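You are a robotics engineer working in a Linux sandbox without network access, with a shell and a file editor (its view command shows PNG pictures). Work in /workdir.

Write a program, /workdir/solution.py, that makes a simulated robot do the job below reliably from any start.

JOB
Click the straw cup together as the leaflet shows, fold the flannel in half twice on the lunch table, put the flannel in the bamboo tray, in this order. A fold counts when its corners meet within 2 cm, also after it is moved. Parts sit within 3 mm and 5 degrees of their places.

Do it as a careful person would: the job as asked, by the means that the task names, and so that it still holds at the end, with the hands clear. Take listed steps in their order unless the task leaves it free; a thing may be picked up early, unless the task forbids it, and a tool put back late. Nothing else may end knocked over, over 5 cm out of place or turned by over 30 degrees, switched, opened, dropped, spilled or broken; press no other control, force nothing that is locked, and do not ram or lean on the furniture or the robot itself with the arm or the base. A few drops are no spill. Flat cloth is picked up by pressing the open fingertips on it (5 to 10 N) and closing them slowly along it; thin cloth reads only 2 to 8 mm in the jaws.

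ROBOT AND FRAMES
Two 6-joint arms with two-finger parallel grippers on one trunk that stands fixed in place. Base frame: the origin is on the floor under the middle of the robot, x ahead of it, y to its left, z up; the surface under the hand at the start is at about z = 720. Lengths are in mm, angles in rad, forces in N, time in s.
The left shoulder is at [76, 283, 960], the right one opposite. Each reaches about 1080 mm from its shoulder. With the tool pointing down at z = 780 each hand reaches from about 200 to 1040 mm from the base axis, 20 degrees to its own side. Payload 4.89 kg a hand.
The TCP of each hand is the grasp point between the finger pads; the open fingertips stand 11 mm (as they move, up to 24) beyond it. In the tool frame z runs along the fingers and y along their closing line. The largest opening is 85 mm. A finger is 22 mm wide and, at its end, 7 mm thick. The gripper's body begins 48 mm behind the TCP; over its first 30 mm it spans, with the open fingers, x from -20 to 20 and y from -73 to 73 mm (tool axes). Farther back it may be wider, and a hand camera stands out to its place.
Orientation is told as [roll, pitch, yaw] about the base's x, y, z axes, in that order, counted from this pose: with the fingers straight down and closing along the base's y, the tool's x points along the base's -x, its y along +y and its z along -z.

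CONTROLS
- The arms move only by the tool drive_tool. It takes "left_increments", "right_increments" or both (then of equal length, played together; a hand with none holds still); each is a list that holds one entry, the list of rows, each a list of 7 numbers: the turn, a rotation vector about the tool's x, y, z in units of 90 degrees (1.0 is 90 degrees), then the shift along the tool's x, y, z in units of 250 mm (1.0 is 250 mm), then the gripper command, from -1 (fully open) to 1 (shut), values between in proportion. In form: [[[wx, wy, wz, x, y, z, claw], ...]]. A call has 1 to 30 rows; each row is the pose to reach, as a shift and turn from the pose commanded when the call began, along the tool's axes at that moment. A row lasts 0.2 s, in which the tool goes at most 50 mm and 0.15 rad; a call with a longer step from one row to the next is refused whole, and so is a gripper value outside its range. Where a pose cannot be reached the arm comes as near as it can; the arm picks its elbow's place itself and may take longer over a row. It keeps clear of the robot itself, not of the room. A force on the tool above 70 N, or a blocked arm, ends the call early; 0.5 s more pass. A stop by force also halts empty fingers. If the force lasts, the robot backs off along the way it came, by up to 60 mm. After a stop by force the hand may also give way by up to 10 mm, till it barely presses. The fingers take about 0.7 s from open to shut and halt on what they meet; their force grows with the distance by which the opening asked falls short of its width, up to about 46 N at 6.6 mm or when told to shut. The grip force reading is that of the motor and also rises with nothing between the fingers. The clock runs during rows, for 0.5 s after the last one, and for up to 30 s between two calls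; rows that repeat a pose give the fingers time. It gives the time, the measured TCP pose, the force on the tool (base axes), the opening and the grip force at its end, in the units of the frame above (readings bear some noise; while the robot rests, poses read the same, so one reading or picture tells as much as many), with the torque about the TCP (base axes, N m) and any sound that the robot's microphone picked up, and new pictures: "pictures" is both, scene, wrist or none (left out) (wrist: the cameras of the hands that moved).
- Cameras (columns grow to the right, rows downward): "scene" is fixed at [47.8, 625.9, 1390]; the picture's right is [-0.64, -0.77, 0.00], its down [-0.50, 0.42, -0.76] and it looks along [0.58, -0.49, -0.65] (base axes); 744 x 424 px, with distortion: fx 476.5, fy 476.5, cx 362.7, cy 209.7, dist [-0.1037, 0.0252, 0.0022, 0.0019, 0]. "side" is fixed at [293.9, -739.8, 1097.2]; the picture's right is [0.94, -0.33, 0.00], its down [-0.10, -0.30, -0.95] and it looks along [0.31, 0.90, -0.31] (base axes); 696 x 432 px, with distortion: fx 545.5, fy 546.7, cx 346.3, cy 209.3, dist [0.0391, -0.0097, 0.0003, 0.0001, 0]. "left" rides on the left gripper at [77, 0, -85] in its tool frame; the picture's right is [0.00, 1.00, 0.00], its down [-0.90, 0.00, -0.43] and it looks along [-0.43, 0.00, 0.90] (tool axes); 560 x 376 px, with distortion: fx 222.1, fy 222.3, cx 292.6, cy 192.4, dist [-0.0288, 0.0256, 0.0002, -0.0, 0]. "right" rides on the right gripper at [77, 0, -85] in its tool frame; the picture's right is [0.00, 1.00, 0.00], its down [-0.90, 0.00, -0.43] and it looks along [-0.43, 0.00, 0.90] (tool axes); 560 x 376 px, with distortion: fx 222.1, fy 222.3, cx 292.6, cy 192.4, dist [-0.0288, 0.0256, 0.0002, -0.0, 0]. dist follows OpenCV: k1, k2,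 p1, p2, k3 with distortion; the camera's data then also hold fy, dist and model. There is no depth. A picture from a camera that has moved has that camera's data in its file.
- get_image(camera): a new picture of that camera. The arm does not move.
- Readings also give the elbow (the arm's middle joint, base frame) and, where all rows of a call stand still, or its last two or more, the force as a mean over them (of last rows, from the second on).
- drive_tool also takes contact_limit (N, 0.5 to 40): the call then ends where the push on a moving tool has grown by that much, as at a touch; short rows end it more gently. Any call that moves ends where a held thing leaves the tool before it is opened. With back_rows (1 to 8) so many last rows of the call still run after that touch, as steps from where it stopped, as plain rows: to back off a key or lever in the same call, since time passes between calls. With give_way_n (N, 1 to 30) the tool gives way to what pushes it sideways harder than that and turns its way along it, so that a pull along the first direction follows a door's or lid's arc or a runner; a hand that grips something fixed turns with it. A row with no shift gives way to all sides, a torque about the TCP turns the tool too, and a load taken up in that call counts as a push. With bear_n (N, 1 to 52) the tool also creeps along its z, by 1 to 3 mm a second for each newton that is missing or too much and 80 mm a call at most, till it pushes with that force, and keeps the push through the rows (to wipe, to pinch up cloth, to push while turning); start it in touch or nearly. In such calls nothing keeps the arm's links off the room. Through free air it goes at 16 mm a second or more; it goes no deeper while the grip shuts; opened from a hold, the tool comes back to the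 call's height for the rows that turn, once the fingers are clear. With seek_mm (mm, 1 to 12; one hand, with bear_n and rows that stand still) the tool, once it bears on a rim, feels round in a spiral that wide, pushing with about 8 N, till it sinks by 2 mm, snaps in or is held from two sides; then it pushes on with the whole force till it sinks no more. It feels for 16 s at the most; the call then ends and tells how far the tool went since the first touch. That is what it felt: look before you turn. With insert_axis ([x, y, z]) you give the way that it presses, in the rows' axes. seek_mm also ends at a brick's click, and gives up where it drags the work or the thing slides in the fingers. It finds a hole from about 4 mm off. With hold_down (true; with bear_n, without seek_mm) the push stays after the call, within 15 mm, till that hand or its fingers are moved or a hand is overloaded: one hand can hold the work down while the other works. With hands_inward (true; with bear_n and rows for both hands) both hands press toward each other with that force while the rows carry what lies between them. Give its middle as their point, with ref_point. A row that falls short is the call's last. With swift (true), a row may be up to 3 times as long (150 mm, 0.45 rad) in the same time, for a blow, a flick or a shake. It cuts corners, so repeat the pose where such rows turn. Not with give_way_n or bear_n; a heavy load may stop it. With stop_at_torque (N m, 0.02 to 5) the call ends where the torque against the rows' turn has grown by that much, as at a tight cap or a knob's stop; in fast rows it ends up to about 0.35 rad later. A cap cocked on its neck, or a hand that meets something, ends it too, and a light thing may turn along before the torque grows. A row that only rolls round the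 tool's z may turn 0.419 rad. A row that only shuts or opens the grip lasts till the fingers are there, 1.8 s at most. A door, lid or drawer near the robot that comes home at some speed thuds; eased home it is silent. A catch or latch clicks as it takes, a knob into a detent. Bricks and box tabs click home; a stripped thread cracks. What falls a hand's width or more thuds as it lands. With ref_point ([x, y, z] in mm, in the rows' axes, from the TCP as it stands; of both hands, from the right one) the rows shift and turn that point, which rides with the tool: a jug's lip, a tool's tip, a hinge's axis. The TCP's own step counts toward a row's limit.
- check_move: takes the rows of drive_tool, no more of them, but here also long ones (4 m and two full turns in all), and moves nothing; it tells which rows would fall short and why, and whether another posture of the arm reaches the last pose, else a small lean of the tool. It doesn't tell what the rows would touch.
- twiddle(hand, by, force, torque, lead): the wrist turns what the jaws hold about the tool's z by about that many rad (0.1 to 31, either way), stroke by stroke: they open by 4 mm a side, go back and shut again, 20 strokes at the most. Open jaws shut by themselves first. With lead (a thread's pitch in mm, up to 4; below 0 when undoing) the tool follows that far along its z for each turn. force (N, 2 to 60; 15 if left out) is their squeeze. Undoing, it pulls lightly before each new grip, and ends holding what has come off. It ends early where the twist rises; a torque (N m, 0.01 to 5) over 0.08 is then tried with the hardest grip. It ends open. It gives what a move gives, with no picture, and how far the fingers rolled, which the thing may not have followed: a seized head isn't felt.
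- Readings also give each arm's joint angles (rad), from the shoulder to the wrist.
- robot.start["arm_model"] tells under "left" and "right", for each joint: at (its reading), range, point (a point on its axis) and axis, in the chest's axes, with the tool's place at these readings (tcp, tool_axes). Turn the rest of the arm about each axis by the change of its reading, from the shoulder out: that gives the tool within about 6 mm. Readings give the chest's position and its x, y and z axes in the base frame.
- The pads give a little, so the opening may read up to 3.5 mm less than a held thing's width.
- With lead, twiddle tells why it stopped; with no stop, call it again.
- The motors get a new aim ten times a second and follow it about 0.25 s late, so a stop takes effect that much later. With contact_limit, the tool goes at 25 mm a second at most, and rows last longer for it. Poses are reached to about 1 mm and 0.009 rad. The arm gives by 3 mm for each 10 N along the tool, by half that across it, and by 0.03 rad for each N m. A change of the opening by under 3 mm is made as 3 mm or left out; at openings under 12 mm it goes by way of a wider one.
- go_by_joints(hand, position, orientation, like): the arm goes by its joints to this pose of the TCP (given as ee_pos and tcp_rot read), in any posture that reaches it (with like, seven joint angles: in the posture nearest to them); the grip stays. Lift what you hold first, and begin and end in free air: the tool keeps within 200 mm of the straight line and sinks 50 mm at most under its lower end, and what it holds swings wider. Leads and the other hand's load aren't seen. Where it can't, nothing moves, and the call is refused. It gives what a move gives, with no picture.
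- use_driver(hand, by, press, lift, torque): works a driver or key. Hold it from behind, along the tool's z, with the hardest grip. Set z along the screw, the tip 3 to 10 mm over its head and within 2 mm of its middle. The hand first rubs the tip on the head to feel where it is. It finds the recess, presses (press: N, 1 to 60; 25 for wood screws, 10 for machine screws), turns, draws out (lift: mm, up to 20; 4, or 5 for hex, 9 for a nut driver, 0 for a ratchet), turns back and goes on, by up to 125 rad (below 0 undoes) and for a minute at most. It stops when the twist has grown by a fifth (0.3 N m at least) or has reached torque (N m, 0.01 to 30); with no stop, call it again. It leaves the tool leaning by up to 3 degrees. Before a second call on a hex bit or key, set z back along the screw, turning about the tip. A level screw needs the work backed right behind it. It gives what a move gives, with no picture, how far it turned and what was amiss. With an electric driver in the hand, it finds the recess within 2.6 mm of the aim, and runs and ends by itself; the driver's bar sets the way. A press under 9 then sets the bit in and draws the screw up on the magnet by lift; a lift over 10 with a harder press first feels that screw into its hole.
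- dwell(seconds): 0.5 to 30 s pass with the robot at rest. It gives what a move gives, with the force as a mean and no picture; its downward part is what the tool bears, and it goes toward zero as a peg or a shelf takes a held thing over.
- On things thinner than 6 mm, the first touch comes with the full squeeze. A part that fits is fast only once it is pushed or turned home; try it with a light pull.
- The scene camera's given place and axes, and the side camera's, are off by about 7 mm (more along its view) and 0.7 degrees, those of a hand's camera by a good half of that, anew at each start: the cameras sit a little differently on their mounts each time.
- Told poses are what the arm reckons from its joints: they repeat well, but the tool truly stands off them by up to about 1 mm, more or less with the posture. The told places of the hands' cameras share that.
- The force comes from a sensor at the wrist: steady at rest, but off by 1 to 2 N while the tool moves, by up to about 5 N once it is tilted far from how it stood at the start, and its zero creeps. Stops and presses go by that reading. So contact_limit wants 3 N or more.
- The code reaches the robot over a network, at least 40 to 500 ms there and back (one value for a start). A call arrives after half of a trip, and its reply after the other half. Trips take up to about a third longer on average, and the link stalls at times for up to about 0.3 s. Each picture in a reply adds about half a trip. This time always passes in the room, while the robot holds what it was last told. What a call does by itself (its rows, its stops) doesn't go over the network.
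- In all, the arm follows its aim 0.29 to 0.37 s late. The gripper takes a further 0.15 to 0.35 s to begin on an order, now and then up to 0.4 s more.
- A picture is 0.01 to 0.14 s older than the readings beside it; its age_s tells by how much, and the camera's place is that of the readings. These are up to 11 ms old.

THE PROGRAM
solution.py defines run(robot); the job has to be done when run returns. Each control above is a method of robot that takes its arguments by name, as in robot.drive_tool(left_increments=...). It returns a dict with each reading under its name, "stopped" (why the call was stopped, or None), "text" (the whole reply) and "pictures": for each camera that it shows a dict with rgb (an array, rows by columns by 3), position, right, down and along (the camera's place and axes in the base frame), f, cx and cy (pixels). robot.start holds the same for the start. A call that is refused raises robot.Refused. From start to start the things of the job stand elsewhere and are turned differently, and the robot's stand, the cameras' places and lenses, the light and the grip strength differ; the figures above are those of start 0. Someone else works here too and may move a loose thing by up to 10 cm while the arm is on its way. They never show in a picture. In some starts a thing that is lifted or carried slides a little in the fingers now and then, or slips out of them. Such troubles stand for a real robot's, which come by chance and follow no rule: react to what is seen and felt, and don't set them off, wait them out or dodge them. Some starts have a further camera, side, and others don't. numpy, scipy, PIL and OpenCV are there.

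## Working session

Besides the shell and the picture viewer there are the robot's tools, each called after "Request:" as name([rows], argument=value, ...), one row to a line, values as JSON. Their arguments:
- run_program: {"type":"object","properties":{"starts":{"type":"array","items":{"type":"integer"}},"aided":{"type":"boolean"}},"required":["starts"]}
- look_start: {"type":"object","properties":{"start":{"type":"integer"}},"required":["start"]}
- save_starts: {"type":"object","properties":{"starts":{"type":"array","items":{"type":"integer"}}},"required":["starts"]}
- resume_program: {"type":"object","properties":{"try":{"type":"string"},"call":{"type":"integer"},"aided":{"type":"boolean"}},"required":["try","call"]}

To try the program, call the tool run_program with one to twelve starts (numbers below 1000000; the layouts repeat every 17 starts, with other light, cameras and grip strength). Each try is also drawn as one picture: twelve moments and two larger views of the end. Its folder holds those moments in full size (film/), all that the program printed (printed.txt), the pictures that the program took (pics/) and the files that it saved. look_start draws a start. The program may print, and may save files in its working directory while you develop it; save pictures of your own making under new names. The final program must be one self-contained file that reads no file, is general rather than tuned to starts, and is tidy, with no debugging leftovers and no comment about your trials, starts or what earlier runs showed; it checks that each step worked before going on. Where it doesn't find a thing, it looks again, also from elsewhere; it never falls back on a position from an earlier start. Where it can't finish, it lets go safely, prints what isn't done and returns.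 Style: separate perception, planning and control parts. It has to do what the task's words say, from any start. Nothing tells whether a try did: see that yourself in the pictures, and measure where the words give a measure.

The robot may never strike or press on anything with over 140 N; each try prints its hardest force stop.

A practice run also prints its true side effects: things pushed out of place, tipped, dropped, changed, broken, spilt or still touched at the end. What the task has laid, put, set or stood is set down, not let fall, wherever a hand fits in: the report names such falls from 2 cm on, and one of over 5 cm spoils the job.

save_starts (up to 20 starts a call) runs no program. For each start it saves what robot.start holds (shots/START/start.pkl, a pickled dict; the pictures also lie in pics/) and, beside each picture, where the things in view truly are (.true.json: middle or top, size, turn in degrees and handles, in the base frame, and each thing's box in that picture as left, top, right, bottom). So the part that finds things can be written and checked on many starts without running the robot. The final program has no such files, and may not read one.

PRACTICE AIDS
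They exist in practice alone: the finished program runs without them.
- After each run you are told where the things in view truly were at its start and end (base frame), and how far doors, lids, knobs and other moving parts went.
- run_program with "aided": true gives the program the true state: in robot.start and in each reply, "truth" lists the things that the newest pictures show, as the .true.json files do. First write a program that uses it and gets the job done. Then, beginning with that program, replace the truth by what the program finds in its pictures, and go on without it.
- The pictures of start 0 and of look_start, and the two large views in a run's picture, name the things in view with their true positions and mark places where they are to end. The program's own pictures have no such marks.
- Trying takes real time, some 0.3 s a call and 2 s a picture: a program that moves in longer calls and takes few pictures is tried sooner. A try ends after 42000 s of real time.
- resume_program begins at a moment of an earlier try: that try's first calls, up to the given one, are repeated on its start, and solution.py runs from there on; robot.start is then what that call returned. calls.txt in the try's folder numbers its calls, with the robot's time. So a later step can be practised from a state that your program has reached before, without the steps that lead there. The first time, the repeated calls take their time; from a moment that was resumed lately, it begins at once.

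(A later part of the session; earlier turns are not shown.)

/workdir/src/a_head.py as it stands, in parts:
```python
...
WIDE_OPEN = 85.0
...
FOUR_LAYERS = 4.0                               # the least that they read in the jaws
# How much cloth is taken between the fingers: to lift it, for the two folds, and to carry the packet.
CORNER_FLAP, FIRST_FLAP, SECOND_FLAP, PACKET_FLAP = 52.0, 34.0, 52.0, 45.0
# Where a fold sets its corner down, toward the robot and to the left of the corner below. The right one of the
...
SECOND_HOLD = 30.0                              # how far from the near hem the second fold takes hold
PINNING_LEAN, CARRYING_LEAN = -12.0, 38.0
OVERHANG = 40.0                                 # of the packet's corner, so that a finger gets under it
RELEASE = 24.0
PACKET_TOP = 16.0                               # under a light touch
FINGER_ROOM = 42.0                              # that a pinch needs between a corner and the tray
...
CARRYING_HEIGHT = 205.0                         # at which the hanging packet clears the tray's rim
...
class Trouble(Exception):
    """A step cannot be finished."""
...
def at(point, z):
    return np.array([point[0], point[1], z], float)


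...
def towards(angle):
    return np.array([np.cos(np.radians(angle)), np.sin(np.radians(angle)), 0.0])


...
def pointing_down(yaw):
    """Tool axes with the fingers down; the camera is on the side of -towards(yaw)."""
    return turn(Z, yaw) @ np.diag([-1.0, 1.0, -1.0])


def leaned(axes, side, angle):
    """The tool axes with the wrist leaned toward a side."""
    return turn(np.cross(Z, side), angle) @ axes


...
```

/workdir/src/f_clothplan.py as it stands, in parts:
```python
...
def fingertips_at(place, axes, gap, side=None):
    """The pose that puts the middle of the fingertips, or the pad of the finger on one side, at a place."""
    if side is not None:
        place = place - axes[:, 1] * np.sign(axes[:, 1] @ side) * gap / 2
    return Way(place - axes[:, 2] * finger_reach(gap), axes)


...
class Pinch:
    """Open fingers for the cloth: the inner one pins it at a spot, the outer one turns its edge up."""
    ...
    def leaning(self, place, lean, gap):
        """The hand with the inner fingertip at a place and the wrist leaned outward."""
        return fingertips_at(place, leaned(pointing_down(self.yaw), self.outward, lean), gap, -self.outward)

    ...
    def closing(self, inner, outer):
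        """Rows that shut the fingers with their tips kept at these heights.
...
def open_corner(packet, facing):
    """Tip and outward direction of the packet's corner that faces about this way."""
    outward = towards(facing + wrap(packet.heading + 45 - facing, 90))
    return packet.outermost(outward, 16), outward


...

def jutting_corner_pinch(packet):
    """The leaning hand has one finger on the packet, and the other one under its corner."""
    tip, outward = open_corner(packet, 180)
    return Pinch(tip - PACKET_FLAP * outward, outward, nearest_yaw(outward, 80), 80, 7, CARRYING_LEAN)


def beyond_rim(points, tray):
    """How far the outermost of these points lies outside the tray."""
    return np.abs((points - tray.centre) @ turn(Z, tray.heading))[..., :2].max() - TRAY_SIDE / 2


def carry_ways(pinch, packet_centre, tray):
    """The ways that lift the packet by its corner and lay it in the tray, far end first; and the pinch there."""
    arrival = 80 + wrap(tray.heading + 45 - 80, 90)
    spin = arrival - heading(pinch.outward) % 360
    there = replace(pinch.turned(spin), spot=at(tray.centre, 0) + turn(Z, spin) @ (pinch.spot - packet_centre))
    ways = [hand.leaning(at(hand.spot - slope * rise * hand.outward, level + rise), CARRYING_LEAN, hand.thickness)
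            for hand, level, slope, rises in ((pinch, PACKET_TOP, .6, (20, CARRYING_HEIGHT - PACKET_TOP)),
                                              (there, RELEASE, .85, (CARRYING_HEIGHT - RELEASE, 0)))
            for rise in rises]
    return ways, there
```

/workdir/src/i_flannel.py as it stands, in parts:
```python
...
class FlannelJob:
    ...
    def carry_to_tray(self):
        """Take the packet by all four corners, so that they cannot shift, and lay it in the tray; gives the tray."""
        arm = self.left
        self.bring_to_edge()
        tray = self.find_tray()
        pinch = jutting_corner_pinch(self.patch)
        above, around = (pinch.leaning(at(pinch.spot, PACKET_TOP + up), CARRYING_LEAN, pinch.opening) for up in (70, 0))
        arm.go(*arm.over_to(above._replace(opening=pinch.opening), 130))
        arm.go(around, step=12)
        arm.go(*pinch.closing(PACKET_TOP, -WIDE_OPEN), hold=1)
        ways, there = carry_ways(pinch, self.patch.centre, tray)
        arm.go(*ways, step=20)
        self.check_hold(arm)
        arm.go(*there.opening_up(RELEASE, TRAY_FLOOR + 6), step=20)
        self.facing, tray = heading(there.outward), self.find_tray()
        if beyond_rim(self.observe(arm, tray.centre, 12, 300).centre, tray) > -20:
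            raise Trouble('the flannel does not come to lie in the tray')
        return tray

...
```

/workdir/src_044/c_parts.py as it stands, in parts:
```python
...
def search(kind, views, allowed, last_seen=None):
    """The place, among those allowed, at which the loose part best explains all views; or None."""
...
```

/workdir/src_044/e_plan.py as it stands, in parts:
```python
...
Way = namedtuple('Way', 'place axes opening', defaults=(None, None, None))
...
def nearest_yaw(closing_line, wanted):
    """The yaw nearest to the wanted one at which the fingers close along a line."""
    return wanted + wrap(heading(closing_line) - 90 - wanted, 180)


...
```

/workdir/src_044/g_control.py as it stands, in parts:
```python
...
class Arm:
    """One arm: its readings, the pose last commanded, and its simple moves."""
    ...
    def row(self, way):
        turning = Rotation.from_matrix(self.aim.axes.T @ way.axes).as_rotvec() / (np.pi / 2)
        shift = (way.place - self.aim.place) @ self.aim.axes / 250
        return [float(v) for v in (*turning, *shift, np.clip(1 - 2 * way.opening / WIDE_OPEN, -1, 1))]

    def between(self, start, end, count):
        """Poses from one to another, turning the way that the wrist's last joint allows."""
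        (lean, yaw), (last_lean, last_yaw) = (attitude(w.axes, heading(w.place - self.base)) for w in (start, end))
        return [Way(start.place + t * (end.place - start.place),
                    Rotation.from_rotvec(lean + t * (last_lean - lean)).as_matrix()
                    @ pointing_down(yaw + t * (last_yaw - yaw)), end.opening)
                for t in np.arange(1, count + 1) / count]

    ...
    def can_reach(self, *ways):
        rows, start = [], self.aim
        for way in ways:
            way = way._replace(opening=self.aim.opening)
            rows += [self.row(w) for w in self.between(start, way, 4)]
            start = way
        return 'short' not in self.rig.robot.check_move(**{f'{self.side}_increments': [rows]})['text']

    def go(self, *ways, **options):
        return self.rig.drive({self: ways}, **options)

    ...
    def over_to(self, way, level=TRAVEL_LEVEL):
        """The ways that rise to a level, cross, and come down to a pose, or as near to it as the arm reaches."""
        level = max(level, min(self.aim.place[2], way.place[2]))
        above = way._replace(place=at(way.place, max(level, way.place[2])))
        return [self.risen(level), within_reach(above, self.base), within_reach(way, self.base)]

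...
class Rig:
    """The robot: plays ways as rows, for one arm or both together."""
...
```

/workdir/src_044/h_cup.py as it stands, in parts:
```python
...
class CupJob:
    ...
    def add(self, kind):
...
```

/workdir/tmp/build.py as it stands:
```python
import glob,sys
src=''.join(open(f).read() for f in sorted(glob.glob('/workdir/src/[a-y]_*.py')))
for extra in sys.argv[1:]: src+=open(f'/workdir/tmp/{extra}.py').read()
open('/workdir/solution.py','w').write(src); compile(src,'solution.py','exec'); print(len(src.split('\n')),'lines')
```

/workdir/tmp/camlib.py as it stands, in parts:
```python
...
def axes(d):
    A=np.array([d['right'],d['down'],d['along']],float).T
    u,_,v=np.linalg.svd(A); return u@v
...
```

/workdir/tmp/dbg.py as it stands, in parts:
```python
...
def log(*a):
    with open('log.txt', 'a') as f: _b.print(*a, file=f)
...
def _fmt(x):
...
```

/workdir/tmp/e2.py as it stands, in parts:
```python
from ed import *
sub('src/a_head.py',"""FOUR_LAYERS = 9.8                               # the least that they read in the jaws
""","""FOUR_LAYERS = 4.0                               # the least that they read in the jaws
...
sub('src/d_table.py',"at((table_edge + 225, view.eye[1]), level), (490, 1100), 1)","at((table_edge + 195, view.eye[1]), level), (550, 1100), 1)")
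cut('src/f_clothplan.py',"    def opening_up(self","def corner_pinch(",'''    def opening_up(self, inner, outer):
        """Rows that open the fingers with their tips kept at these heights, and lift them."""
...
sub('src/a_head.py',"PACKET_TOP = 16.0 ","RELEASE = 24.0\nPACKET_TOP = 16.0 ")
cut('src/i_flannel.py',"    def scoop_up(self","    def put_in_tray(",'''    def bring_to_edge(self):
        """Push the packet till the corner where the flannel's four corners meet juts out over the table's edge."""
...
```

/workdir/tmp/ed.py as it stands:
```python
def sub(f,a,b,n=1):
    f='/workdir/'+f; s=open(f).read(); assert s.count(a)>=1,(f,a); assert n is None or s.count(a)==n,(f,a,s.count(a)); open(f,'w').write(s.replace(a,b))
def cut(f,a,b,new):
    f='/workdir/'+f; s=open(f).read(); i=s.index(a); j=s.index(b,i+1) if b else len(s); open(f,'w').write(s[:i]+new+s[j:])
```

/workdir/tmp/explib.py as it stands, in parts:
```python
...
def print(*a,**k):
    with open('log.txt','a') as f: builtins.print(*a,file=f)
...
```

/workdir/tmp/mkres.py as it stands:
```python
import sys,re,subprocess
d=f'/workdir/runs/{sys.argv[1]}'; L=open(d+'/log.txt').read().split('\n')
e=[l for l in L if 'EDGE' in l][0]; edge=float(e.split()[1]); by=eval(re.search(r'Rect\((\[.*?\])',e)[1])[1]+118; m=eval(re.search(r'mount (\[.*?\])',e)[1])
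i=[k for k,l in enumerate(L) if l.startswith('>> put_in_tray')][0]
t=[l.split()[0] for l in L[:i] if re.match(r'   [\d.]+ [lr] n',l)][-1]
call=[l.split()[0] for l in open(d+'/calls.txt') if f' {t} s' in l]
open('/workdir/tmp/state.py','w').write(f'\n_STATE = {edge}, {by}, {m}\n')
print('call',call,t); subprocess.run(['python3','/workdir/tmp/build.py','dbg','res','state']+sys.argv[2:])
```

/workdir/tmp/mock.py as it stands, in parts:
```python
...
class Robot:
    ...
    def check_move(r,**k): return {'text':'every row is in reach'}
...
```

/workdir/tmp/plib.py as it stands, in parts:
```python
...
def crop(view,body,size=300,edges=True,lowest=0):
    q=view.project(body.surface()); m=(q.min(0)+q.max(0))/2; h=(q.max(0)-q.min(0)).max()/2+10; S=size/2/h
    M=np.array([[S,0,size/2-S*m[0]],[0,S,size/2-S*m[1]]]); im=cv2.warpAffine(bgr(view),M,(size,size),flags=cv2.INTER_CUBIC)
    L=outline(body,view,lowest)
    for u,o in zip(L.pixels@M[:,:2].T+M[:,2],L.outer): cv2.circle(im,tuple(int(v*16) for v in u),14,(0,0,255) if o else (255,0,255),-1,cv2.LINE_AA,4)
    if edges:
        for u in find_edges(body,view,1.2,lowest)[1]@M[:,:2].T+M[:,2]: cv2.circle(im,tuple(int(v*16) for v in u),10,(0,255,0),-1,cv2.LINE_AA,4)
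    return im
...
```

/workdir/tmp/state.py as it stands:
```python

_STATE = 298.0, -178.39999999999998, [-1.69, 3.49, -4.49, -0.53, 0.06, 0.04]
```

```bash
cd /workdir; cat > tmp/probe.py <<'E'


def run(robot):
    rig = Rig(robot); arm = rig.left
    print(robot.start['arm_model']['left'])
    why = set()
    for e, ys in ((298, (0, 30, 60, 90)), (349, (50, 80, 110)), (397, (110,)), (446, (135,))):
        for y in ys:
            line = f'{e} {y}: '
            for hd in (165, 180, 195):
                line += f' hd{hd} '
                for th in (22, 27, 32, 38, 45):
                    p = Pinch(np.array([e + 5, y, 0.0]), towards(hd), hd - 90, 66, 7, th)
                    ways = [Way(np.array([e + 80, y, 170.0]), pointing_down(60), 85)] + [p.leaning(at(p.spot, 16 + up), th, 66) for up in (70, 0)]
                    rows, start = [], arm.aim
                    for way in ways:
                        way = way._replace(opening=85)
                        rows += [arm.row(w) for w in arm.between(start, way, 4)]; start = way
                    t = robot.check_move(left_increments=[rows])['text']
                    line += '.' if 'short' in t else '#'
                    if 'short' in t and len(why) < 6 and hd == 180: why.add(f'{e} {y} {th} ' + t[:420])
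            print(line)
    for w in why: print(w)
E
python3 tmp/build.py probe
```

```text
2067 lines
```

Request:
run_program(starts=[2], aided=true)

```text
start 2: the program ran to its end; ended at 26 s after 135 calls; force stops 0; side effects: none; picture: runs/047_start2/film.png
truly, at the start (base frame, mm): two-handled cup holder middle [623.0, -55.0, 756.0], turned -2.0 degrees; white cup liner middle [590.0, -217.0, 773.0], turned -90.0 degrees; purple name band middle [587.0, -313.0, 735.0], turned -90.0 degrees; blue straw middle [595.0, -390.0, 790.0], turned -90.0 degrees; yellow cup lid middle [500.0, -220.0, 742.0], turned -90.0 degrees; pink mouthpiece middle [495.0, -305.0, 743.0], turned -90.0 degrees; green straw cover middle [500.0, -375.0, 762.0], turned -90.0 degrees; flannel middle [545.0, 143.0, 740.0], its own corners [[450.0, 157.0, 723.0], [532.0, 83.0, 723.0], [719.0, 177.0, 723.0], [507.0, 241.0, 757.0]], 35% lying open; lunch table top [700.0, 50.0, 720.0], turned -180.0 degrees; cloth tray top [563.0, 322.0, 725.0], turned -93.0 degrees; straw cup leaflet middle [868.0, 147.0, 853.0], turned -104.0 degrees; bamboo tray middle [563.0, 322.0, 729.0], turned -93.0 degrees; cup parts board middle [545.0, -295.0, 742.0], turned -90.0 degrees
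truly, at the end (base frame, mm): two-handled cup holder middle [623.0, -55.0, 756.0], turned -2.0 degrees; white cup liner middle [590.0, -217.0, 773.0], turned -90.0 degrees; purple name band middle [587.0, -313.0, 735.0], turned -90.0 degrees; blue straw middle [595.0, -390.0, 790.0], turned -90.0 degrees; yellow cup lid middle [500.0, -220.0, 742.0], turned -90.0 degrees; pink mouthpiece middle [495.0, -305.0, 743.0], turned -90.0 degrees; green straw cover middle [500.0, -375.0, 762.0], turned -90.0 degrees; flannel middle [545.0, 143.0, 740.0], its own corners [[450.0, 157.0, 723.0], [532.0, 83.0, 723.0], [719.0, 177.0, 723.0], [507.0, 241.0, 757.0]], 35% lying open; lunch table top [700.0, 50.0, 720.0], turned -180.0 degrees; cloth tray top [563.0, 322.0, 725.0], turned -93.0 degrees; straw cup leaflet middle [868.0, 147.0, 853.0], turned -104.0 degrees; bamboo tray middle [563.0, 322.0, 729.0], turned -93.0 degrees; cup parts board middle [545.0, -295.0, 742.0], turned -90.0 degrees
 2.96706], [-3.05433, 3.05433]], 'point': [[60.0, 420.0, 0.0], [52.5, 282.2, 0.0], [52.5, 282.2, 0.0], [220.3, 404.3, 393.4], [599.8, 383.6, 297.4], [592.9, 256.8, 297.4], [692.8, 251.3, 197.4]], 'axis': [[0.0, 0.0, -1.0], [0.0544, 0.9985, 0.0], [0.0, 0.0, 0.0], [0.0544, 0.9985, 0.0], [-0.0544, -0.9985, 0.0], [0.9985, -0.0544, 0.0001], [-0.0001, 0.0003, 1.0]], 'slides': [False, False, False, False, False, False, False], 'tcp': [692.8, 251.3, 55.4], 'tool_axes': [[-1.0, 0.0001, -0.0001], [0.0001, 1.0, -0.0003], [0.0001, -0.0003, -1.0]]}
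298 0:  hd165 ##... hd180 ##... hd195 ##...
298 30:  hd165 ##... hd180 ##... hd195 ##...
298 60:  hd165 ##... hd180 ##... hd195 ##...
298 90:  hd165 ##... hd180 ##... hd195 ##...
349 50:  hd165 ####. hd180 ####. hd195 #####
349 80:  hd165 ####. hd180 ####. hd195 #####
349 110:  hd165 ####. hd180 ####. hd195 #####
397 110:  hd165 ####. hd180 ####. hd195 #####
446 135:  hd165 ####. hd180 ####. hd195 ####.
298 0 32 left hand would fall short: row 11, 12 (row 11: the arm would meet the robot's body; short by 15.0 mm and 0.0 rad; no clear posture reaches the last pose from here; it does with the tool turned by [-0.157, 0.192, -0.105] rad about the base axes)
298 0 38 left hand would fall short: row 10, 11, 12 (row 10: the arm would meet the robot's body; short by 16.0 mm and 0.0 rad; no clear posture reaches the last pose from here; it does with the tool turned by [-0.14, 0.192, -0.122] rad about the base axes)
298 30 45 left hand would fall short: row 9, 10, 11, 12 (row 9: the arm would meet the robot's body; short by 16.0 mm and 0.0 rad; no clear posture reaches the last pose from here; it does with the tool turned by [-0.262, 0.367, -0.262] rad about the base axes)
298 30 32 left hand would fall short: row 11, 12 (row 11: the arm would meet the robot's body; short by 15.0 mm and 0.0 rad; no clear posture reaches the last pose from here; it does with the tool turned by [-0.157, 0.192, -0.105] rad about the base axes)
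298 0 45 left hand would fall short: row 9, 10, 11, 12 (row 9: the arm would meet the robot's body; short by 16.0 mm and 0.0 rad; no clear posture reaches the last pose from here; it does with the tool turned by [-0.262, 0.367, -0.262] rad about the base axes)
298 30 38 left hand would fall short: row 10, 11, 12 (row 10: the arm would meet the robot's body; short by 16.0 mm and 0.0 rad; no clear posture reaches the last pose from here; it does with the tool turned by [-0.14, 0.192, -0.122] rad about the base axes)
```

```bash
cd /workdir/tmp; cat > e3.py <<'E'
from ed import *
sub('src/a_head.py',"PINNING_LEAN, CARRYING_LEAN = -12.0, 38.0","PINNING_LEAN = -12.0\nCARRYING_LEANS = (38.0, 32.0, 27.0, 22.0)       # the more the better, as far as the arm reaches")
cut('src/f_clothplan.py',"def jutting_corner_pinch(","def beyond_rim(",'''def jutting_corner_pinch(packet, lean):
    """The leaning hand has one finger on the packet and the other one under its corner; also the ways there."""
    tip, outward = open_corner(packet, 180)
    pinch = Pinch(tip - PACKET_FLAP * outward, outward, nearest_yaw(outward, 80), PACKET_FLAP + 23, 7, lean)
    return pinch, [pinch.leaning(at(pinch.spot, PACKET_TOP + up) + away * outward, lean, pinch.opening)
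                   ._replace(opening=pinch.opening) for away, up in ((6, 60), (6, 6), (0, 0))]


''')
sub('src/f_clothplan.py',"level + rise), CARRYING_LEAN, hand.thickness)","level + rise), hand.lean, hand.thickness)")
cut('src/i_flannel.py',"        pinch = jutting_corner_pinch(self.patch)","        arm.go(*pinch.closing(PACKET_TOP",'''        plans = (jutting_corner_pinch(self.patch, lean) for lean in CARRYING_LEANS)
        pinch, approach = next((plan for plan in plans if arm.can_reach(*plan[1])), (None, None))
        if not pinch:
            raise Trouble('the left hand does not reach the flannel')
        arm.go(*arm.over_to(approach[0], 130))
        arm.go(*approach[1:], step=12)
''')
E
python3 e3.py; cd ..; python3 tmp/mkres.py 044_start393 peek
```

```text
2178 lines
call ['83'] 280.0
```

Request:
resume_program(try="044_start393", call=83, aided=true)

```text
start 393: the program crashed; ended at 353 s after 42 calls; force stops 0; side effects: none; picture: runs/048_start393/film.png
truly, at the start (base frame, mm): two-handled cup holder middle [623.0, -55.0, 756.0], turned -2.0 degrees; white cup liner middle [590.0, -217.0, 773.0], turned -90.0 degrees; purple name band middle [587.0, -313.0, 735.0], turned -90.0 degrees; blue straw middle [595.0, -390.0, 790.0], turned -90.0 degrees; yellow cup lid middle [500.0, -220.0, 742.0], turned -90.0 degrees; pink mouthpiece middle [495.0, -305.0, 743.0], turned -90.0 degrees; green straw cover middle [500.0, -375.0, 762.0], turned -90.0 degrees; flannel middle [545.0, 143.0, 740.0], its own corners [[450.0, 157.0, 723.0], [532.0, 83.0, 723.0], [719.0, 176.0, 723.0], [507.0, 241.0, 757.0]], 35% lying open; lunch table top [700.0, 50.0, 720.0], turned 180.0 degrees; cloth tray top [563.0, 322.0, 725.0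], turned -93.0 degrees; cup parts board middle [545.0, -295.0, 742.0], turned -90.0 degrees; bamboo tray middle [563.0, 322.0, 729.0], turned -93.0 degrees; straw cup leaflet middle [868.0, 147.0, 853.0], turned -104.0 degrees
truly, at the end (base frame, mm): two-handled cup holder middle [398.0, -470.0, 756.0], turned -90.0 degrees; white cup liner middle [590.0, -217.0, 773.0], turned -90.0 degrees; purple name band middle [587.0, -313.0, 735.0], turned -90.0 degrees; blue straw middle [595.0, -390.0, 790.0], turned -90.0 degrees; yellow cup lid middle [500.0, -220.0, 742.0], turned -90.0 degrees; pink mouthpiece middle [495.0, -305.0, 743.0], turned -90.0 degrees; green straw cover middle [500.0, -375.0, 762.0], turned -90.0 degrees; flannel middle [351.0, 76.0, 733.0], its own corners [[263.0, 78.0, 712.0], [257.0, 72.0, 742.0], [251.0, 87.0, 722.0], [258.0, 72.0, 722.0]], 28% lying open; lunch table top [700.0, 50.0, 720.0], turned 180.0 degrees; cloth tray top [563.0, 322.0, 725.0], turned -93.0 degrees; cup parts board middle [545.0, -295.0, 742.0], turned -90.0 degrees; bamboo tray middle [563.0, 322.0, 729.0], turned -93.0 degrees; straw cup leaflet middle [868.0, 147.0, 853.0], turned -104.0 degrees
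Traceback (most recent call last):
  File "solution.py", line 2132, in run
    try: _MAIN(robot)
         ~~~~~^^^^^^^
  File "solution.py", line 2151, in _MAIN
    persist(rig, job.put_in_tray, 1)
    ~~~~~~~^^^^^^^^^^^^^^^^^^^^^^^^^
  File "solution.py", line 1411, in persist
    return step()
  File "solution.py", line 2086, in g
    try: r = f(*a, **k)
             ~^^^^^^^^^
  File "solution.py", line 2019, in put_in_tray
    tray = persist(self.rig, self.carry_to_tray, 3, lambda: self.observe(self.left, self.patch.centre, 12, 300))
  File "solution.py", line 1411, in persist
    return step()
  File "solution.py", line 2086, in g
    try: r = f(*a, **k)
             ~^^^^^^^^^
  File "solution.py", line 2005, in carry_to_tray
    raise Trouble('the left hand does not reach the flannel')
<run_path>.Trouble: the left hand does not reach the flannel
```

```bash
cd /workdir; cat runs/048_start393/calls.txt | tail -45 | head -24 | cut -c1-200; cat > tmp/cm.py <<'E'

_cr = Arm.can_reach
def _cr2(self, *ways):
    rows, start = [], self.aim
    for way in ways:
        way = way._replace(opening=self.aim.opening)
        rows += [self.row(w) for w in self.between(start, way, 4)]
        start = way
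    t = self.rig.robot.check_move(**{f'{self.side}_increments': [rows]})['text']
    if 'short' in t: log('   REACH', _fmt(ways), t[:400])
    return 'short' not in t
Arm.can_reach = _cr2
E
python3 tmp/mkres.py 044_start393 peek cm
```

```text
81 273.7 s drive_tool
82 275.9 s drive_tool
83 280.0 s drive_tool
84 281.7 s drive_tool
85 283.7 s drive_tool
86 285.8 s drive_tool
87 287.9 s drive_tool
88 290.0 s drive_tool
89 291.5 s drive_tool
90 292.6 s drive_tool
91 295.5 s drive_tool
92 299.1 s drive_tool
93 301.2 s drive_tool
94 301.7 s check_move
95 301.8 s check_move
96 301.8 s check_move
97 301.9 s check_move
98 304.9 s drive_tool
99 307.4 s drive_tool
100 309.4 s drive_tool
101 312.1 s drive_tool
102 314.3 s drive_tool
103 317.0 s drive_tool
104 318.2 s drive_tool
2190 lines
call ['83'] 280.0
```

Request:
resume_program(try="044_start393", call=83, aided=true)

```text
start 393: the program crashed; ended at 353 s after 42 calls; force stops 0; side effects: none; picture: runs/049_start393/film.png
truly, at the start (base frame, mm): two-handled cup holder middle [623.0, -55.0, 756.0], turned -2.0 degrees; white cup liner middle [590.0, -217.0, 773.0], turned -90.0 degrees; purple name band middle [587.0, -313.0, 735.0], turned -90.0 degrees; blue straw middle [595.0, -390.0, 790.0], turned -90.0 degrees; yellow cup lid middle [500.0, -220.0, 742.0], turned -90.0 degrees; pink mouthpiece middle [495.0, -305.0, 743.0], turned -90.0 degrees; green straw cover middle [500.0, -375.0, 762.0], turned -90.0 degrees; flannel middle [545.0, 143.0, 740.0], its own corners [[450.0, 157.0, 723.0], [532.0, 83.0, 723.0], [719.0, 176.0, 723.0], [507.0, 241.0, 757.0]], 35% lying open; lunch table top [700.0, 50.0, 720.0], turned 180.0 degrees; cloth tray top [563.0, 322.0, 725.0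], turned -93.0 degrees; cup parts board middle [545.0, -295.0, 742.0], turned -90.0 degrees; bamboo tray middle [563.0, 322.0, 729.0], turned -93.0 degrees; straw cup leaflet middle [868.0, 147.0, 853.0], turned -104.0 degrees
truly, at the end (base frame, mm): two-handled cup holder middle [398.0, -470.0, 756.0], turned -90.0 degrees; white cup liner middle [590.0, -217.0, 773.0], turned -90.0 degrees; purple name band middle [587.0, -313.0, 735.0], turned -90.0 degrees; blue straw middle [595.0, -390.0, 790.0], turned -90.0 degrees; yellow cup lid middle [500.0, -220.0, 742.0], turned -90.0 degrees; pink mouthpiece middle [495.0, -305.0, 743.0], turned -90.0 degrees; green straw cover middle [500.0, -375.0, 762.0], turned -90.0 degrees; flannel middle [351.0, 76.0, 733.0], its own corners [[263.0, 78.0, 713.0], [257.0, 72.0, 743.0], [251.0, 87.0, 722.0], [258.0, 73.0, 723.0]], 28% lying open; lunch table top [700.0, 50.0, 720.0], turned 180.0 degrees; cloth tray top [563.0, 322.0, 725.0], turned -93.0 degrees; cup parts board middle [545.0, -295.0, 742.0], turned -90.0 degrees; bamboo tray middle [563.0, 322.0, 729.0], turned -93.0 degrees; straw cup leaflet middle [868.0, 147.0, 853.0], turned -104.0 degrees
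Traceback (most recent call last):
  File "solution.py", line 2132, in run
    try: _MAIN(robot)
         ~~~~~^^^^^^^
  File "solution.py", line 2151, in _MAIN
    persist(rig, job.put_in_tray, 1)
    ~~~~~~~^^^^^^^^^^^^^^^^^^^^^^^^^
  File "solution.py", line 1411, in persist
    return step()
  File "solution.py", line 2086, in g
    try: r = f(*a, **k)
             ~^^^^^^^^^
  File "solution.py", line 2019, in put_in_tray
    tray = persist(self.rig, self.carry_to_tray, 3, lambda: self.observe(self.left, self.patch.centre, 12, 300))
  File "solution.py", line 1411, in persist
    return step()
  File "solution.py", line 2086, in g
    try: r = f(*a, **k)
             ~^^^^^^^^^
  File "solution.py", line 2005, in carry_to_tray
    raise Trouble('the left hand does not reach the flannel')
<run_path>.Trouble: the left hand does not reach the flannel
```

```bash
cd /workdir; grep REACH runs/049_start393/log.txt | head -4
```

```text
   REACH (Way([256.9, 86.5, 68.2] yaw 89 lean 38), Way([256.9, 86.5, 14.2] yaw 89 lean 38), Way([262.9, 86.4, 8.2] yaw 89 lean 38)) left hand would fall short: row 4, 5, 6, 7, 8, 9, 10, 11, 12 (row 4: the arm would meet the robot's body; short by 6.0 mm and 0.017 rad; no clear posture reaches the last pose from here; it does with the tool turned by [0.0, 0.262, 0.0] rad about the base axes)
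   REACH (Way([256.3, 86.5, 72.1] yaw 89 lean 32), Way([256.3, 86.5, 18.1] yaw 89 lean 32), Way([262.3, 86.4, 12.1] yaw 89 lean 32)) left hand would fall short: row 5, 6, 7, 8, 9, 10, 11, 12 (row 5: the arm would meet the robot's body; short by 9.0 mm and 0.0 rad; no clear posture reaches the last pose from here; it does with the tool turned by [-0.157, 0.192, -0.105] rad about the base axes)
   REACH (Way([256.1, 86.5, 75.4] yaw 89 lean 27), Way([256.1, 86.5, 21.4] yaw 89 lean 27), Way([262.1, 86.4, 15.4] yaw 89 lean 27)) left hand would fall short: row 6, 7, 8, 9, 10, 11, 12 (row 6: the arm would meet the robot's body; short by 8.0 mm and 0.0 rad; no clear posture reaches the last pose from here; it does with the tool turned by [-0.157, 0.192, -0.087] rad about the base axes)
   REACH (Way([256.2, 86.5, 78.7] yaw 89 lean 22), Way([256.2, 86.5, 24.7] yaw 89 lean 22), Way([262.2, 86.4, 18.7] yaw 89 lean 22)) left hand would fall short: row 8, 9, 10, 11 (row 8: the arm would meet the robot's body; short by 16.0 mm and 0.0 rad; another posture of the arm reaches the last pose)
```

```bash
cd /workdir/tmp; cat > e4.py <<'E'
from ed import *
sub('src/a_head.py',"PACKET_FLAP = 52.0, 34.0, 52.0, 45.0","PACKET_FLAP = 52.0, 34.0, 52.0, 52.0")
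sub('src/a_head.py',"OVERHANG = 40.0","OVERHANG = 30.0")
sub('src/a_head.py',"PACKET_TOP = 16.0","PACKET_TOP = 14.0")
cut('src/f_clothplan.py',"def jutting_corner_pinch(","def beyond_rim(",'''def jutting_corner_pinch(packet, lean):
    """The leaning hand has one finger on the packet and the other one under its corner; also the ways there."""
    tip, outward = open_corner(packet, 180)
    pinch = Pinch(tip - PACKET_FLAP * outward, outward, nearest_yaw(outward, 80), PACKET_FLAP + 12, 7, lean)
    around = pinch.leaning(at(pinch.spot, PACKET_TOP), lean, pinch.opening)._replace(opening=pinch.opening)
    back = around.place - 16 * around.axes[:, 2]
    return pinch, [around._replace(place=back + 50 * Z), around._replace(place=back), around]


def closing_over_edge(pinch):
    """Rows that shut the fingers and rise meanwhile, so that the lower one clears the table's edge."""
    return [way._replace(place=way.place + np.interp(way.opening, (26, 46), (9, 0)) * Z)
            for way in pinch.closing(PACKET_TOP, -WIDE_OPEN)]


''')
sub('src/i_flannel.py',"*pinch.closing(PACKET_TOP, -WIDE_OPEN)","*closing_over_edge(pinch)")
sub('src/f_clothplan.py',"(20, CARRYING_HEIGHT - PACKET_TOP)","(25, CARRYING_HEIGHT - PACKET_TOP)")
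E
python3 e4.py; cd ..; sed -i 's/return min(n, 7) if _T and .carry_to_tray. in fn and not {.pinch., .look_down., .park.} & fn and len(rows) > 10 else n/return min(n, 12) if _T and "carry_to_tray" in fn and not {"bring_to_edge", "look_down", "park"} \& fn and len(rows) > 14 else n/' tmp/peek.py; tail -4 tmp/peek.py; python3 tmp/mkres.py 044_start393 peek cm
```

```text
def _rfc3(arm, rows):
    fn = _fn(); n = _rfc2(arm, rows)
    return min(n, 12) if _T and "carry_to_tray" in fn and not {"bring_to_edge", "look_down", "park"} & fn and len(rows) > 14 else n
Rig._rows_for_a_call = staticmethod(_rfc3)
2197 lines
call ['83'] 280.0
```

Request:
resume_program(try="044_start393", call=83, aided=true)

```text
start 393: the program ran to its end; ended at 347 s after 25 calls; force stops 0; side effects: none; picture: runs/050_start393/film.png
truly, at the start (base frame, mm): two-handled cup holder middle [623.0, -55.0, 756.0], turned -2.0 degrees; white cup liner middle [590.0, -217.0, 773.0], turned -90.0 degrees; purple name band middle [587.0, -313.0, 735.0], turned -90.0 degrees; blue straw middle [595.0, -390.0, 790.0], turned -90.0 degrees; yellow cup lid middle [500.0, -220.0, 742.0], turned -90.0 degrees; pink mouthpiece middle [495.0, -305.0, 743.0], turned -90.0 degrees; green straw cover middle [500.0, -375.0, 762.0], turned -90.0 degrees; flannel middle [545.0, 143.0, 740.0], its own corners [[450.0, 157.0, 723.0], [532.0, 83.0, 723.0], [719.0, 176.0, 723.0], [507.0, 241.0, 757.0]], 35% lying open; lunch table top [700.0, 50.0, 720.0], turned 180.0 degrees; cloth tray top [563.0, 322.0, 725.0], turned -93.0 degrees; cup parts board middle [545.0, -295.0, 742.0], turned -90.0 degrees; bamboo tray middle [563.0, 322.0, 729.0], turned -93.0 degrees; straw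 cup leaflet middle [868.0, 147.0, 853.0], turned -104.0 degrees
truly, at the end (base frame, mm): two-handled cup holder middle [398.0, -470.0, 756.0], turned -90.0 degrees; white cup liner middle [590.0, -217.0, 773.0], turned -90.0 degrees; purple name band middle [587.0, -313.0, 735.0], turned -90.0 degrees; blue straw middle [595.0, -390.0, 790.0], turned -90.0 degrees; yellow cup lid middle [500.0, -220.0, 742.0], turned -90.0 degrees; pink mouthpiece middle [495.0, -305.0, 743.0], turned -90.0 degrees; green straw cover middle [500.0, -375.0, 762.0], turned -90.0 degrees; flannel middle [551.0, 320.0, 739.0], its own corners [[619.0, 374.0, 728.0], [620.0, 394.0, 747.0], [635.0, 380.0, 734.0], [620.0, 385.0, 733.0]], 28% lying open; lunch table top [700.0, 50.0, 720.0], turned 180.0 degrees; cloth tray top [563.0, 322.0, 725.0], turned -93.0 degrees; bamboo tray middle [563.0, 322.0, 729.0], turned -93.0 degrees; cup parts board middle [545.0, -295.0, 742.0], turned -90.0 degrees; straw cup leaflet middle [868.0, 147.0, 853.0], turned -104.0 degrees
```

```bash
cd /workdir; sed -n '/TRUE tray/,$p' runs/050_start393/log.txt | cut -c1-220 | head -50; ls runs/050_start393/pics | grep png | tr '\n' ' '
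```

```text
   TRUE tray ([563.0, 322.0, 729.0], 87.0)
   REACH (Way([268.0, 95.1, 70.8] yaw 89 lean 38), Way([268.0, 95.1, 20.8] yaw 89 lean 38), Way([277.8, 94.8, 8.2] yaw 89 lean 38)) left hand would fall short: row 6, 7, 8, 9, 10, 11, 12 (row 6: the arm would meet the ro
   REACH (Way([268.9, 95.0, 75.6] yaw 89 lean 32), Way([268.9, 95.0, 25.6] yaw 89 lean 32), Way([277.4, 94.8, 12.0] yaw 89 lean 32)) left hand would fall short: row 8, 9 (row 8: the arm would meet the robot's body; short
   302.8 l n12 [320.5, 135.2, 156.9] > [320.1, 135.8, 157.4] y75 l22 F[0.4, 0.1, 0.3] g64.4/0.0 wrist  
   CLOTH peek [[272.0, 89.0, 0.0], [269.0, 83.0, 29.0], [262.0, 98.0, 7.0], [268.0, 84.0, 7.0]] open 0.28 top 35.0 c [362.0, 83.0] max 17
   304.3 l n4 [270.1, 95.0, 79.5] > [269.4, 96.3, 79.9] y89 l27 F[0.5, 0.3, 1.2] g64.4/0.1 wrist  
   CLOTH peek [[272.0, 89.0, 0.0], [269.0, 83.0, 29.0], [262.0, 98.0, 7.0], [268.0, 84.0, 7.0]] open 0.28 top 35.0 c [362.0, 83.0] max 17
   306.4 l n7 [277.4, 94.8, 15.2] > [276.6, 96.0, 15.4] y89 l27 F[-1.1, -0.1, 2.9] g64.4/0.2 wrist  
   CLOTH peek [[276.0, 89.0, 4.0], [275.0, 88.0, 27.0], [266.0, 99.0, 13.0], [272.0, 84.0, 12.0]] open 0.28 top 35.0 c [364.0, 83.0] max 16
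   309.6 l n12 [282.7, 94.7, 21.6] > [282.3, 95.6, 21.9] y89 l27 F[-1.0, 0.5, 2.5] g48.0/0.6 wrist  
   CLOTH peek [[276.0, 88.0, 3.0], [275.0, 88.0, 27.0], [266.0, 99.0, 13.0], [272.0, 84.0, 11.0]] open 0.28 top 35.0 c [364.0, 83.0] max 16
   312.7 l n12 [290.2, 94.5, 35.8] > [289.8, 94.9, 35.8] y89 l27 F[0.4, -0.2, 0.1] g27.6/0.3 wrist  
   CLOTH peek [[287.0, 87.0, 16.0], [284.0, 86.0, 47.0], [281.0, 98.0, 28.0], [282.0, 84.0, 31.0]] open 0.27 top 47.0 c [364.0, 83.0] max 14
   322.6 l n12 [298.4, 94.3, 42.0] > [297.5, 95.0, 42.0] y89 l27 F[-0.2, -0.2, 0.4] g10.8/6.7 wrist  
   CLOTH peek [[302.0, 87.0, 25.0], [293.0, 84.0, 55.0], [292.0, 99.0, 47.0], [294.0, 84.0, 39.0]] open 0.26 top 55.0 c [365.0, 83.0] max 16
   324.9 l n7 [299.9, 94.3, 42.8] > [299.5, 95.9, 42.9] y89 l27 F[0.3, -0.4, 0.4] g8.1/36.7 wrist  
   CLOTH peek [[304.0, 88.0, 26.0], [294.0, 85.0, 55.0], [294.0, 100.0, 48.0], [297.0, 85.0, 41.0]] open 0.26 top 55.0 c [366.0, 83.0] max 16
   328.0 l n12 [414.5, 91.4, 224.8] > [414.5, 92.0, 224.3] y89 l27 F[0.0, 0.1, -0.4] g8.1/36.0 wrist  
   CLOTH peek [[419.0, 84.0, 207.0], [409.0, 81.0, 236.0], [409.0, 96.0, 229.0], [412.0, 81.0, 222.0]] open 0.15 top 236.0 c [434.0, 80.0] max 16
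   331.1 l n12 [468.9, 197.1, 224.8] > [469.6, 197.4, 224.2] y3 l12 F[-1.0, -0.7, -0.2] g8.1/36.6 wrist  
   CLOTH peek [[462.0, 196.0, 207.0], [457.0, 198.0, 238.0], [472.0, 200.0, 230.0], [455.0, 199.0, 222.0]] open 0.14 top 238.0 c [452.0, 187.0] max 17
   334.2 l n12 [547.9, 302.0, 149.3] > [548.4, 302.5, 148.9] y-48 l27 F[-1.8, -0.6, -0.3] g8.1/36.1 wrist  
   CLOTH peek [[541.0, 302.0, 132.0], [543.0, 317.0, 161.0], [553.0, 303.0, 154.0], [541.0, 313.0, 146.0]] open 0.17 top 161.0 c [516.0, 290.0] max 17
   336.3 l n7 [614.1, 362.7, 43.8] > [614.8, 363.1, 44.7] y-48 l28 F[-2.8, -1.7, 3.1] g8.5/38.1 wrist  
   CLOTH peek [[607.0, 363.0, 28.0], [609.0, 377.0, 57.0], [620.0, 364.0, 50.0], [607.0, 374.0, 41.0]] open 0.26 top 57.0 c [551.0, 320.0] max 17
   339.4 l n12 [627.9, 375.3, 36.7] > [627.8, 376.1, 36.6] y-47 l11 F[-1.1, -0.5, 0.1] g64.4/0.3 wrist  
   CLOTH peek [[618.0, 373.0, 8.0], [620.0, 393.0, 28.0], [634.0, 380.0, 15.0], [619.0, 385.0, 14.0]] open 0.28 top 44.0 c [551.0, 320.0] max 20
   341.1 l n5 [629.4, 376.7, 95.5] > [629.4, 377.3, 95.7] y-48 l10 F[-1.0, -0.3, -0.5] g64.4/0.1 wrist  
   CLOTH peek [[619.0, 374.0, 8.0], [620.0, 394.0, 27.0], [635.0, 380.0, 14.0], [620.0, 385.0, 13.0]] open 0.28 top 44.0 c [551.0, 320.0] max 21
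>> find_tray
   344.2 l n12 [597.4, 356.6, 305.1] > [597.9, 356.4, 305.1] y-0 l8 F[-0.2, 0.1, -0.6] g85.2/0.0 wrist  
<< find_rectangle (.) Rect([564.2, 327.8, 18.0] 87.5)
<< find_tray  Rect([564.2, 327.8, 18.0] 87.5)
   TRUE tray ([563.0, 322.0, 729.0], 87.0)
>> observe left [564.2, 327.8, 18.0] 12 300
   346.8 l n7 [628.6, 327.8, 205.1] > [628.7, 328.4, 204.7] y-0 l8 F[-1.1, -0.1, 0.0] g85.2/0.1 wrist  
<< find_flannel . Patch(whole True area 0.279 c [557.0, 322.0] hd -0.5 sides [151.0, 150.0, 159.0, 161.0] rag 15 corners [[480.0, 401.0], [479.0, 249.0], [628.0, 239.0], [641.0, 398.0]] tips [[482.9, 398.2], [482.6, 246.
<< observe  Patch(whole True area 0.279 c [557.0, 322.0] hd -0.5 sides [151.0, 150.0, 159.0, 161.0] rag 15 corners [[480.0, 401.0], [479.0, 249.0], [628.0, 239.0], [641.0, 398.0]] tips [[482.9, 398.2], [482.6, 246.7], [6
   CLOTH seen [[619.0, 374.0, 8.0], [620.0, 394.0, 27.0], [635.0, 380.0, 14.0], [620.0, 385.0, 13.0]] open 0.28 top 44.0 c [551.0, 320.0] max 21
<< carry_to_tray  Rect([564.2, 327.8, 18.0] 87.5)
REAL 192
111_right.png 112_right.png 113_right.png 114_right.png 115_right.png 117_right.png 119_left.png 123_left.png 124_left.png 125_left.png 127_left.png 128_left.png 129_left.png 131_left.png 132_left.png 133_left.png 134_left.png 135_left.png 136_left.png 137_left.png 139_left.png 140_left.png 
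```

```bash
cd /workdir; cat > tmp/mm.py <<'E'
import sys
from PIL import Image
d=sys.argv[1]; ns=sys.argv[2:]
W,H=400,300
m=Image.new('RGB',(W*4,H*((len(ns)+3)//4)))
for i,n in enumerate(ns):
    im=Image.open(f'/workdir/runs/{d}/pics/{n}.png' if '_' in n else f'/workdir/runs/{d}/pics/{n}_left.png')
    m.paste((im if '_' in n else im.crop((132,90,452,330))).resize((W,H),Image.LANCZOS),(i%4*W,i//4*H))
m.save('/workdir/tmp/m.png')
E
python3 tmp/mm.py 050_start393 117_right 125 127 128 129 131 132 133 134 135 136 140_left
```

```text
(no output)
```

View /workdir/tmp/m.png

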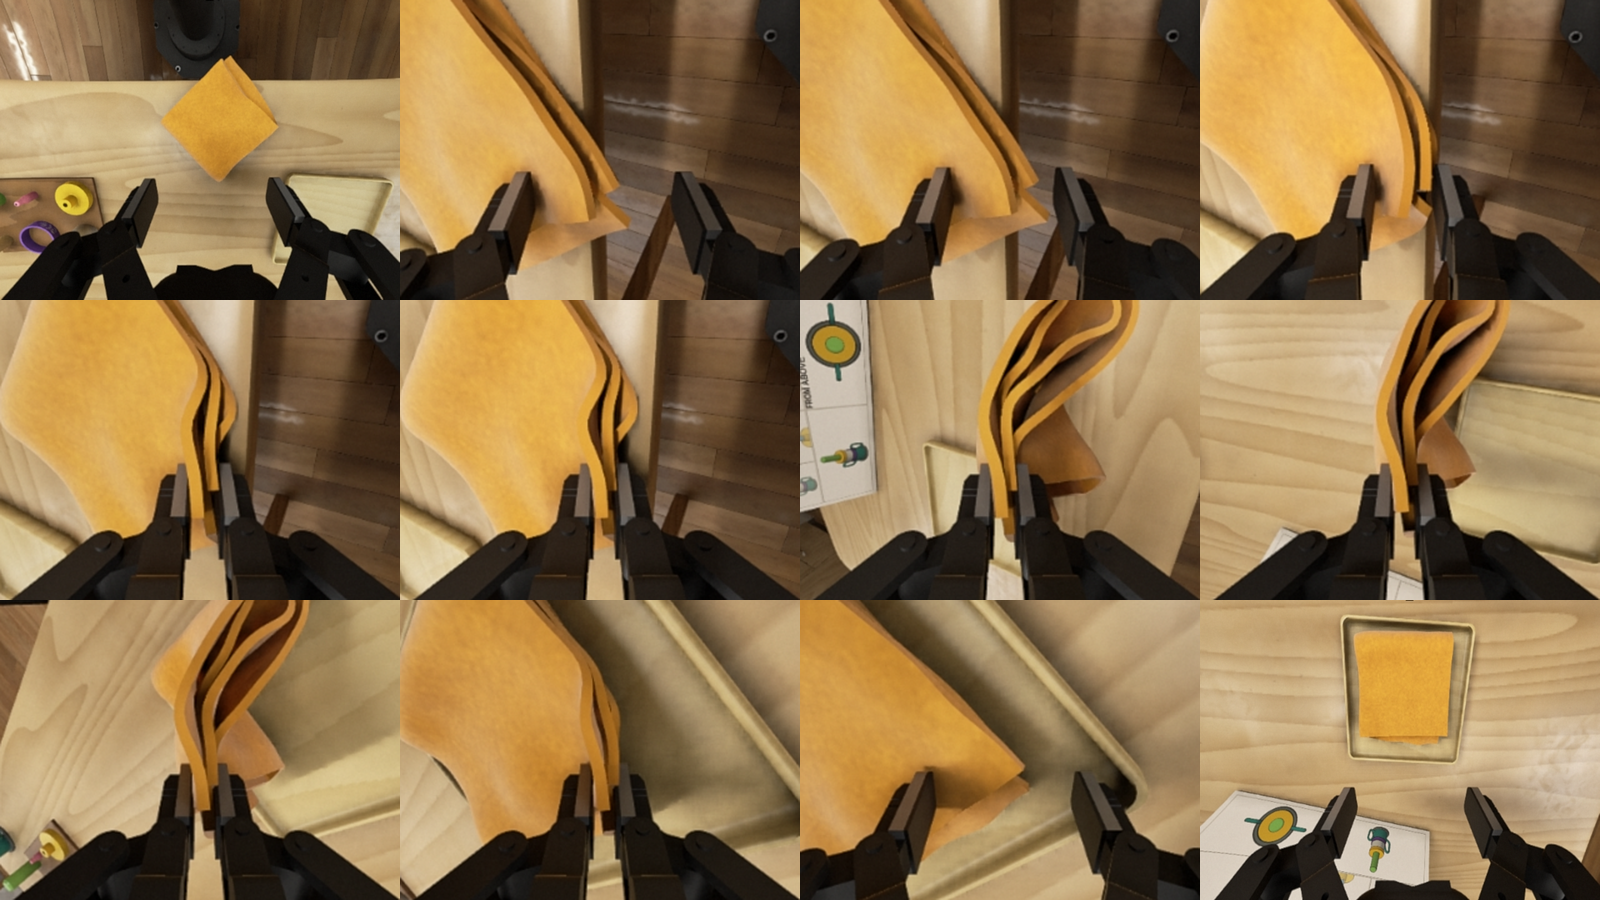

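```bash
cd /workdir/tmp; cat > e5.py <<'E'
from ed import *
sub('src/a_head.py',"""# How much cloth is taken between the fingers: to lift it, for the two folds, and to carry the packet.
CORNER_FLAP, FIRST_FLAP, SECOND_FLAP, PACKET_FLAP = 52.0, 34.0, 52.0, 52.0""","""CORNER_FLAP, FIRST_FLAP, SECOND_FLAP = 52.0, 34.0, 52.0     # cloth taken between the fingers""")
sub('src/a_head.py',"PACKET_TOP = 14.0","PACKET_TOP = 22.0")
sub('src/a_head.py',"RELEASE = 24.0","RELEASE = 27.0")
cut('src/f_clothplan.py',"def jutting_corner_pinch(","def beyond_rim(",'''def jutting_corner_pinch(packet, lean):
    """The leaning hand gets one finger under the packet's corner and turns it up, then the other one comes down.

    Gives the pinch, the ways to under the corner and the rows from there.
    """
    tip, outward = open_corner(packet, 180)
    yaw, slope = nearest_yaw(outward, 80), np.radians(lean)
    axes = leaned(pointing_down(yaw), outward, lean)

    def lower_finger(inward, z, gap=WIDE_OPEN):
        return fingertips_at(at(tip - inward * outward, z), axes, gap, outward)._replace(opening=gap)

    depth = min(WIDE_OPEN * np.sin(slope) - PACKET_TOP + 3, 26)
    under = depth * np.tan(slope) + 1
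    asked = np.r_[np.linspace(WIDE_OPEN, 36, 9), np.linspace(32, 0, 9).repeat(2)]
    rows = [lower_finger(under + 2, 4)] + [lower_finger(under + 12, PACKET_TOP - 4, max(gap, 7))._replace(opening=order)
                                           for order, gap in zip(asked, np.r_[WIDE_OPEN, asked])]
    pinch = Pinch(tip - (under + 18) * outward, outward, yaw, 68, 7, lean)
    return pinch, [lower_finger(-9, 55), lower_finger(-9, -2), lower_finger(under, -depth)], rows


''')
sub('src/i_flannel.py',"pinch, approach = next((plan for plan in plans if arm.can_reach(*plan[1])), (None, None))","pinch, approach, closing = next((plan for plan in plans if arm.can_reach(*plan[1])), (None,) * 3)")
sub('src/i_flannel.py',"*closing_over_edge(pinch), hold=1","*closing, step=6, hold=1")
E
python3 e5.py; cd ..; python3 tmp/mkres.py 044_start393 peek cm; cat > tmp/pk5.py <<'E'
import sys,glob,re,numpy as np
# corners in order of height on the table, in the hand's frame: outward, lateral, z; offsets from the bottom one
for d in sorted(glob.glob(f'/workdir/runs/{sys.argv[1]}_start*')):
    if len(sys.argv)>2 and d.split('start')[1] not in sys.argv[2:]: continue
    L=open(d+'/log.txt').read().split('\n'); print(d[-3:]); i=[k for k,l in enumerate(L) if l.startswith('>> put_in_tray')][0]
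    C=np.array(eval(re.search(r'\[\[.*?\]\]',[l for l in L[:i] if 'CLOTH seen' in l][-1])[0])); top=np.argmax(C[:,2]); bot=np.argmin(C[:,2])
    idx={(0,1):[0,3,2,1],(1,0):[1,2,3,0],(0,3):[0,1,2,3],(3,0):[3,2,1,0],(1,2):[1,0,3,2],(2,1):[2,3,0,1],(2,3):[2,1,0,3],(3,2):[3,0,1,2]}.get((bot,top),np.argsort(C[:,2]))
    g='';P=np.zeros(3);yaw=0;ln='';hd=135
    for l in L[i-4:]:
        if re.match(r'   [\d.]+ l n',l): P=np.array(eval(re.search(r'> (\[.*?\])',l)[1])); g=re.search(r' g([\d.]+/[\d.]+)',l)[1]; yaw=float(re.search(r' y(-?\d+)',l)[1]); ln=re.search(r' l(\d+) ',l)[1]
        if l.startswith('<< observe'): h=float(re.search(r'hd (\S+)',l)[1])+45
        if l.startswith('   CLOTH'):
            C=np.array(eval(re.search(r'\[\[.*?\]\]',l)[0]))[idx]; c=np.r_[eval(re.search(r' c (\[.*?\])',l)[1]),0]
            if 'seen' in l: a=np.degrees(np.arctan2(*(C.mean(0)-c)[1::-1])); a=np.radians(a+(h-a+45)%90-45)
            elif not g: continue
            else: a=np.radians(yaw+90)
            R=np.array([[np.cos(a),np.sin(a),0],[np.sin(a),-np.cos(a),0],[0,0,1]]).T; f=lambda v:' '.join(f'{x:4.0f}' for x in v)
            print(f"  {l.split()[1]} g{g:10} z{P[2]:4.0f} y{yaw:4.0f} l{ln:2} B {f((C[0]-P*[1,1,0])@R)} | "+' | '.join(f((k-C[0])@R) for k in C[1:]),'| c',f(((c-C[0])@R)[:2]),'max',l.split('max')[1])
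E
```

```text
2202 lines
call ['83'] 280.0
```

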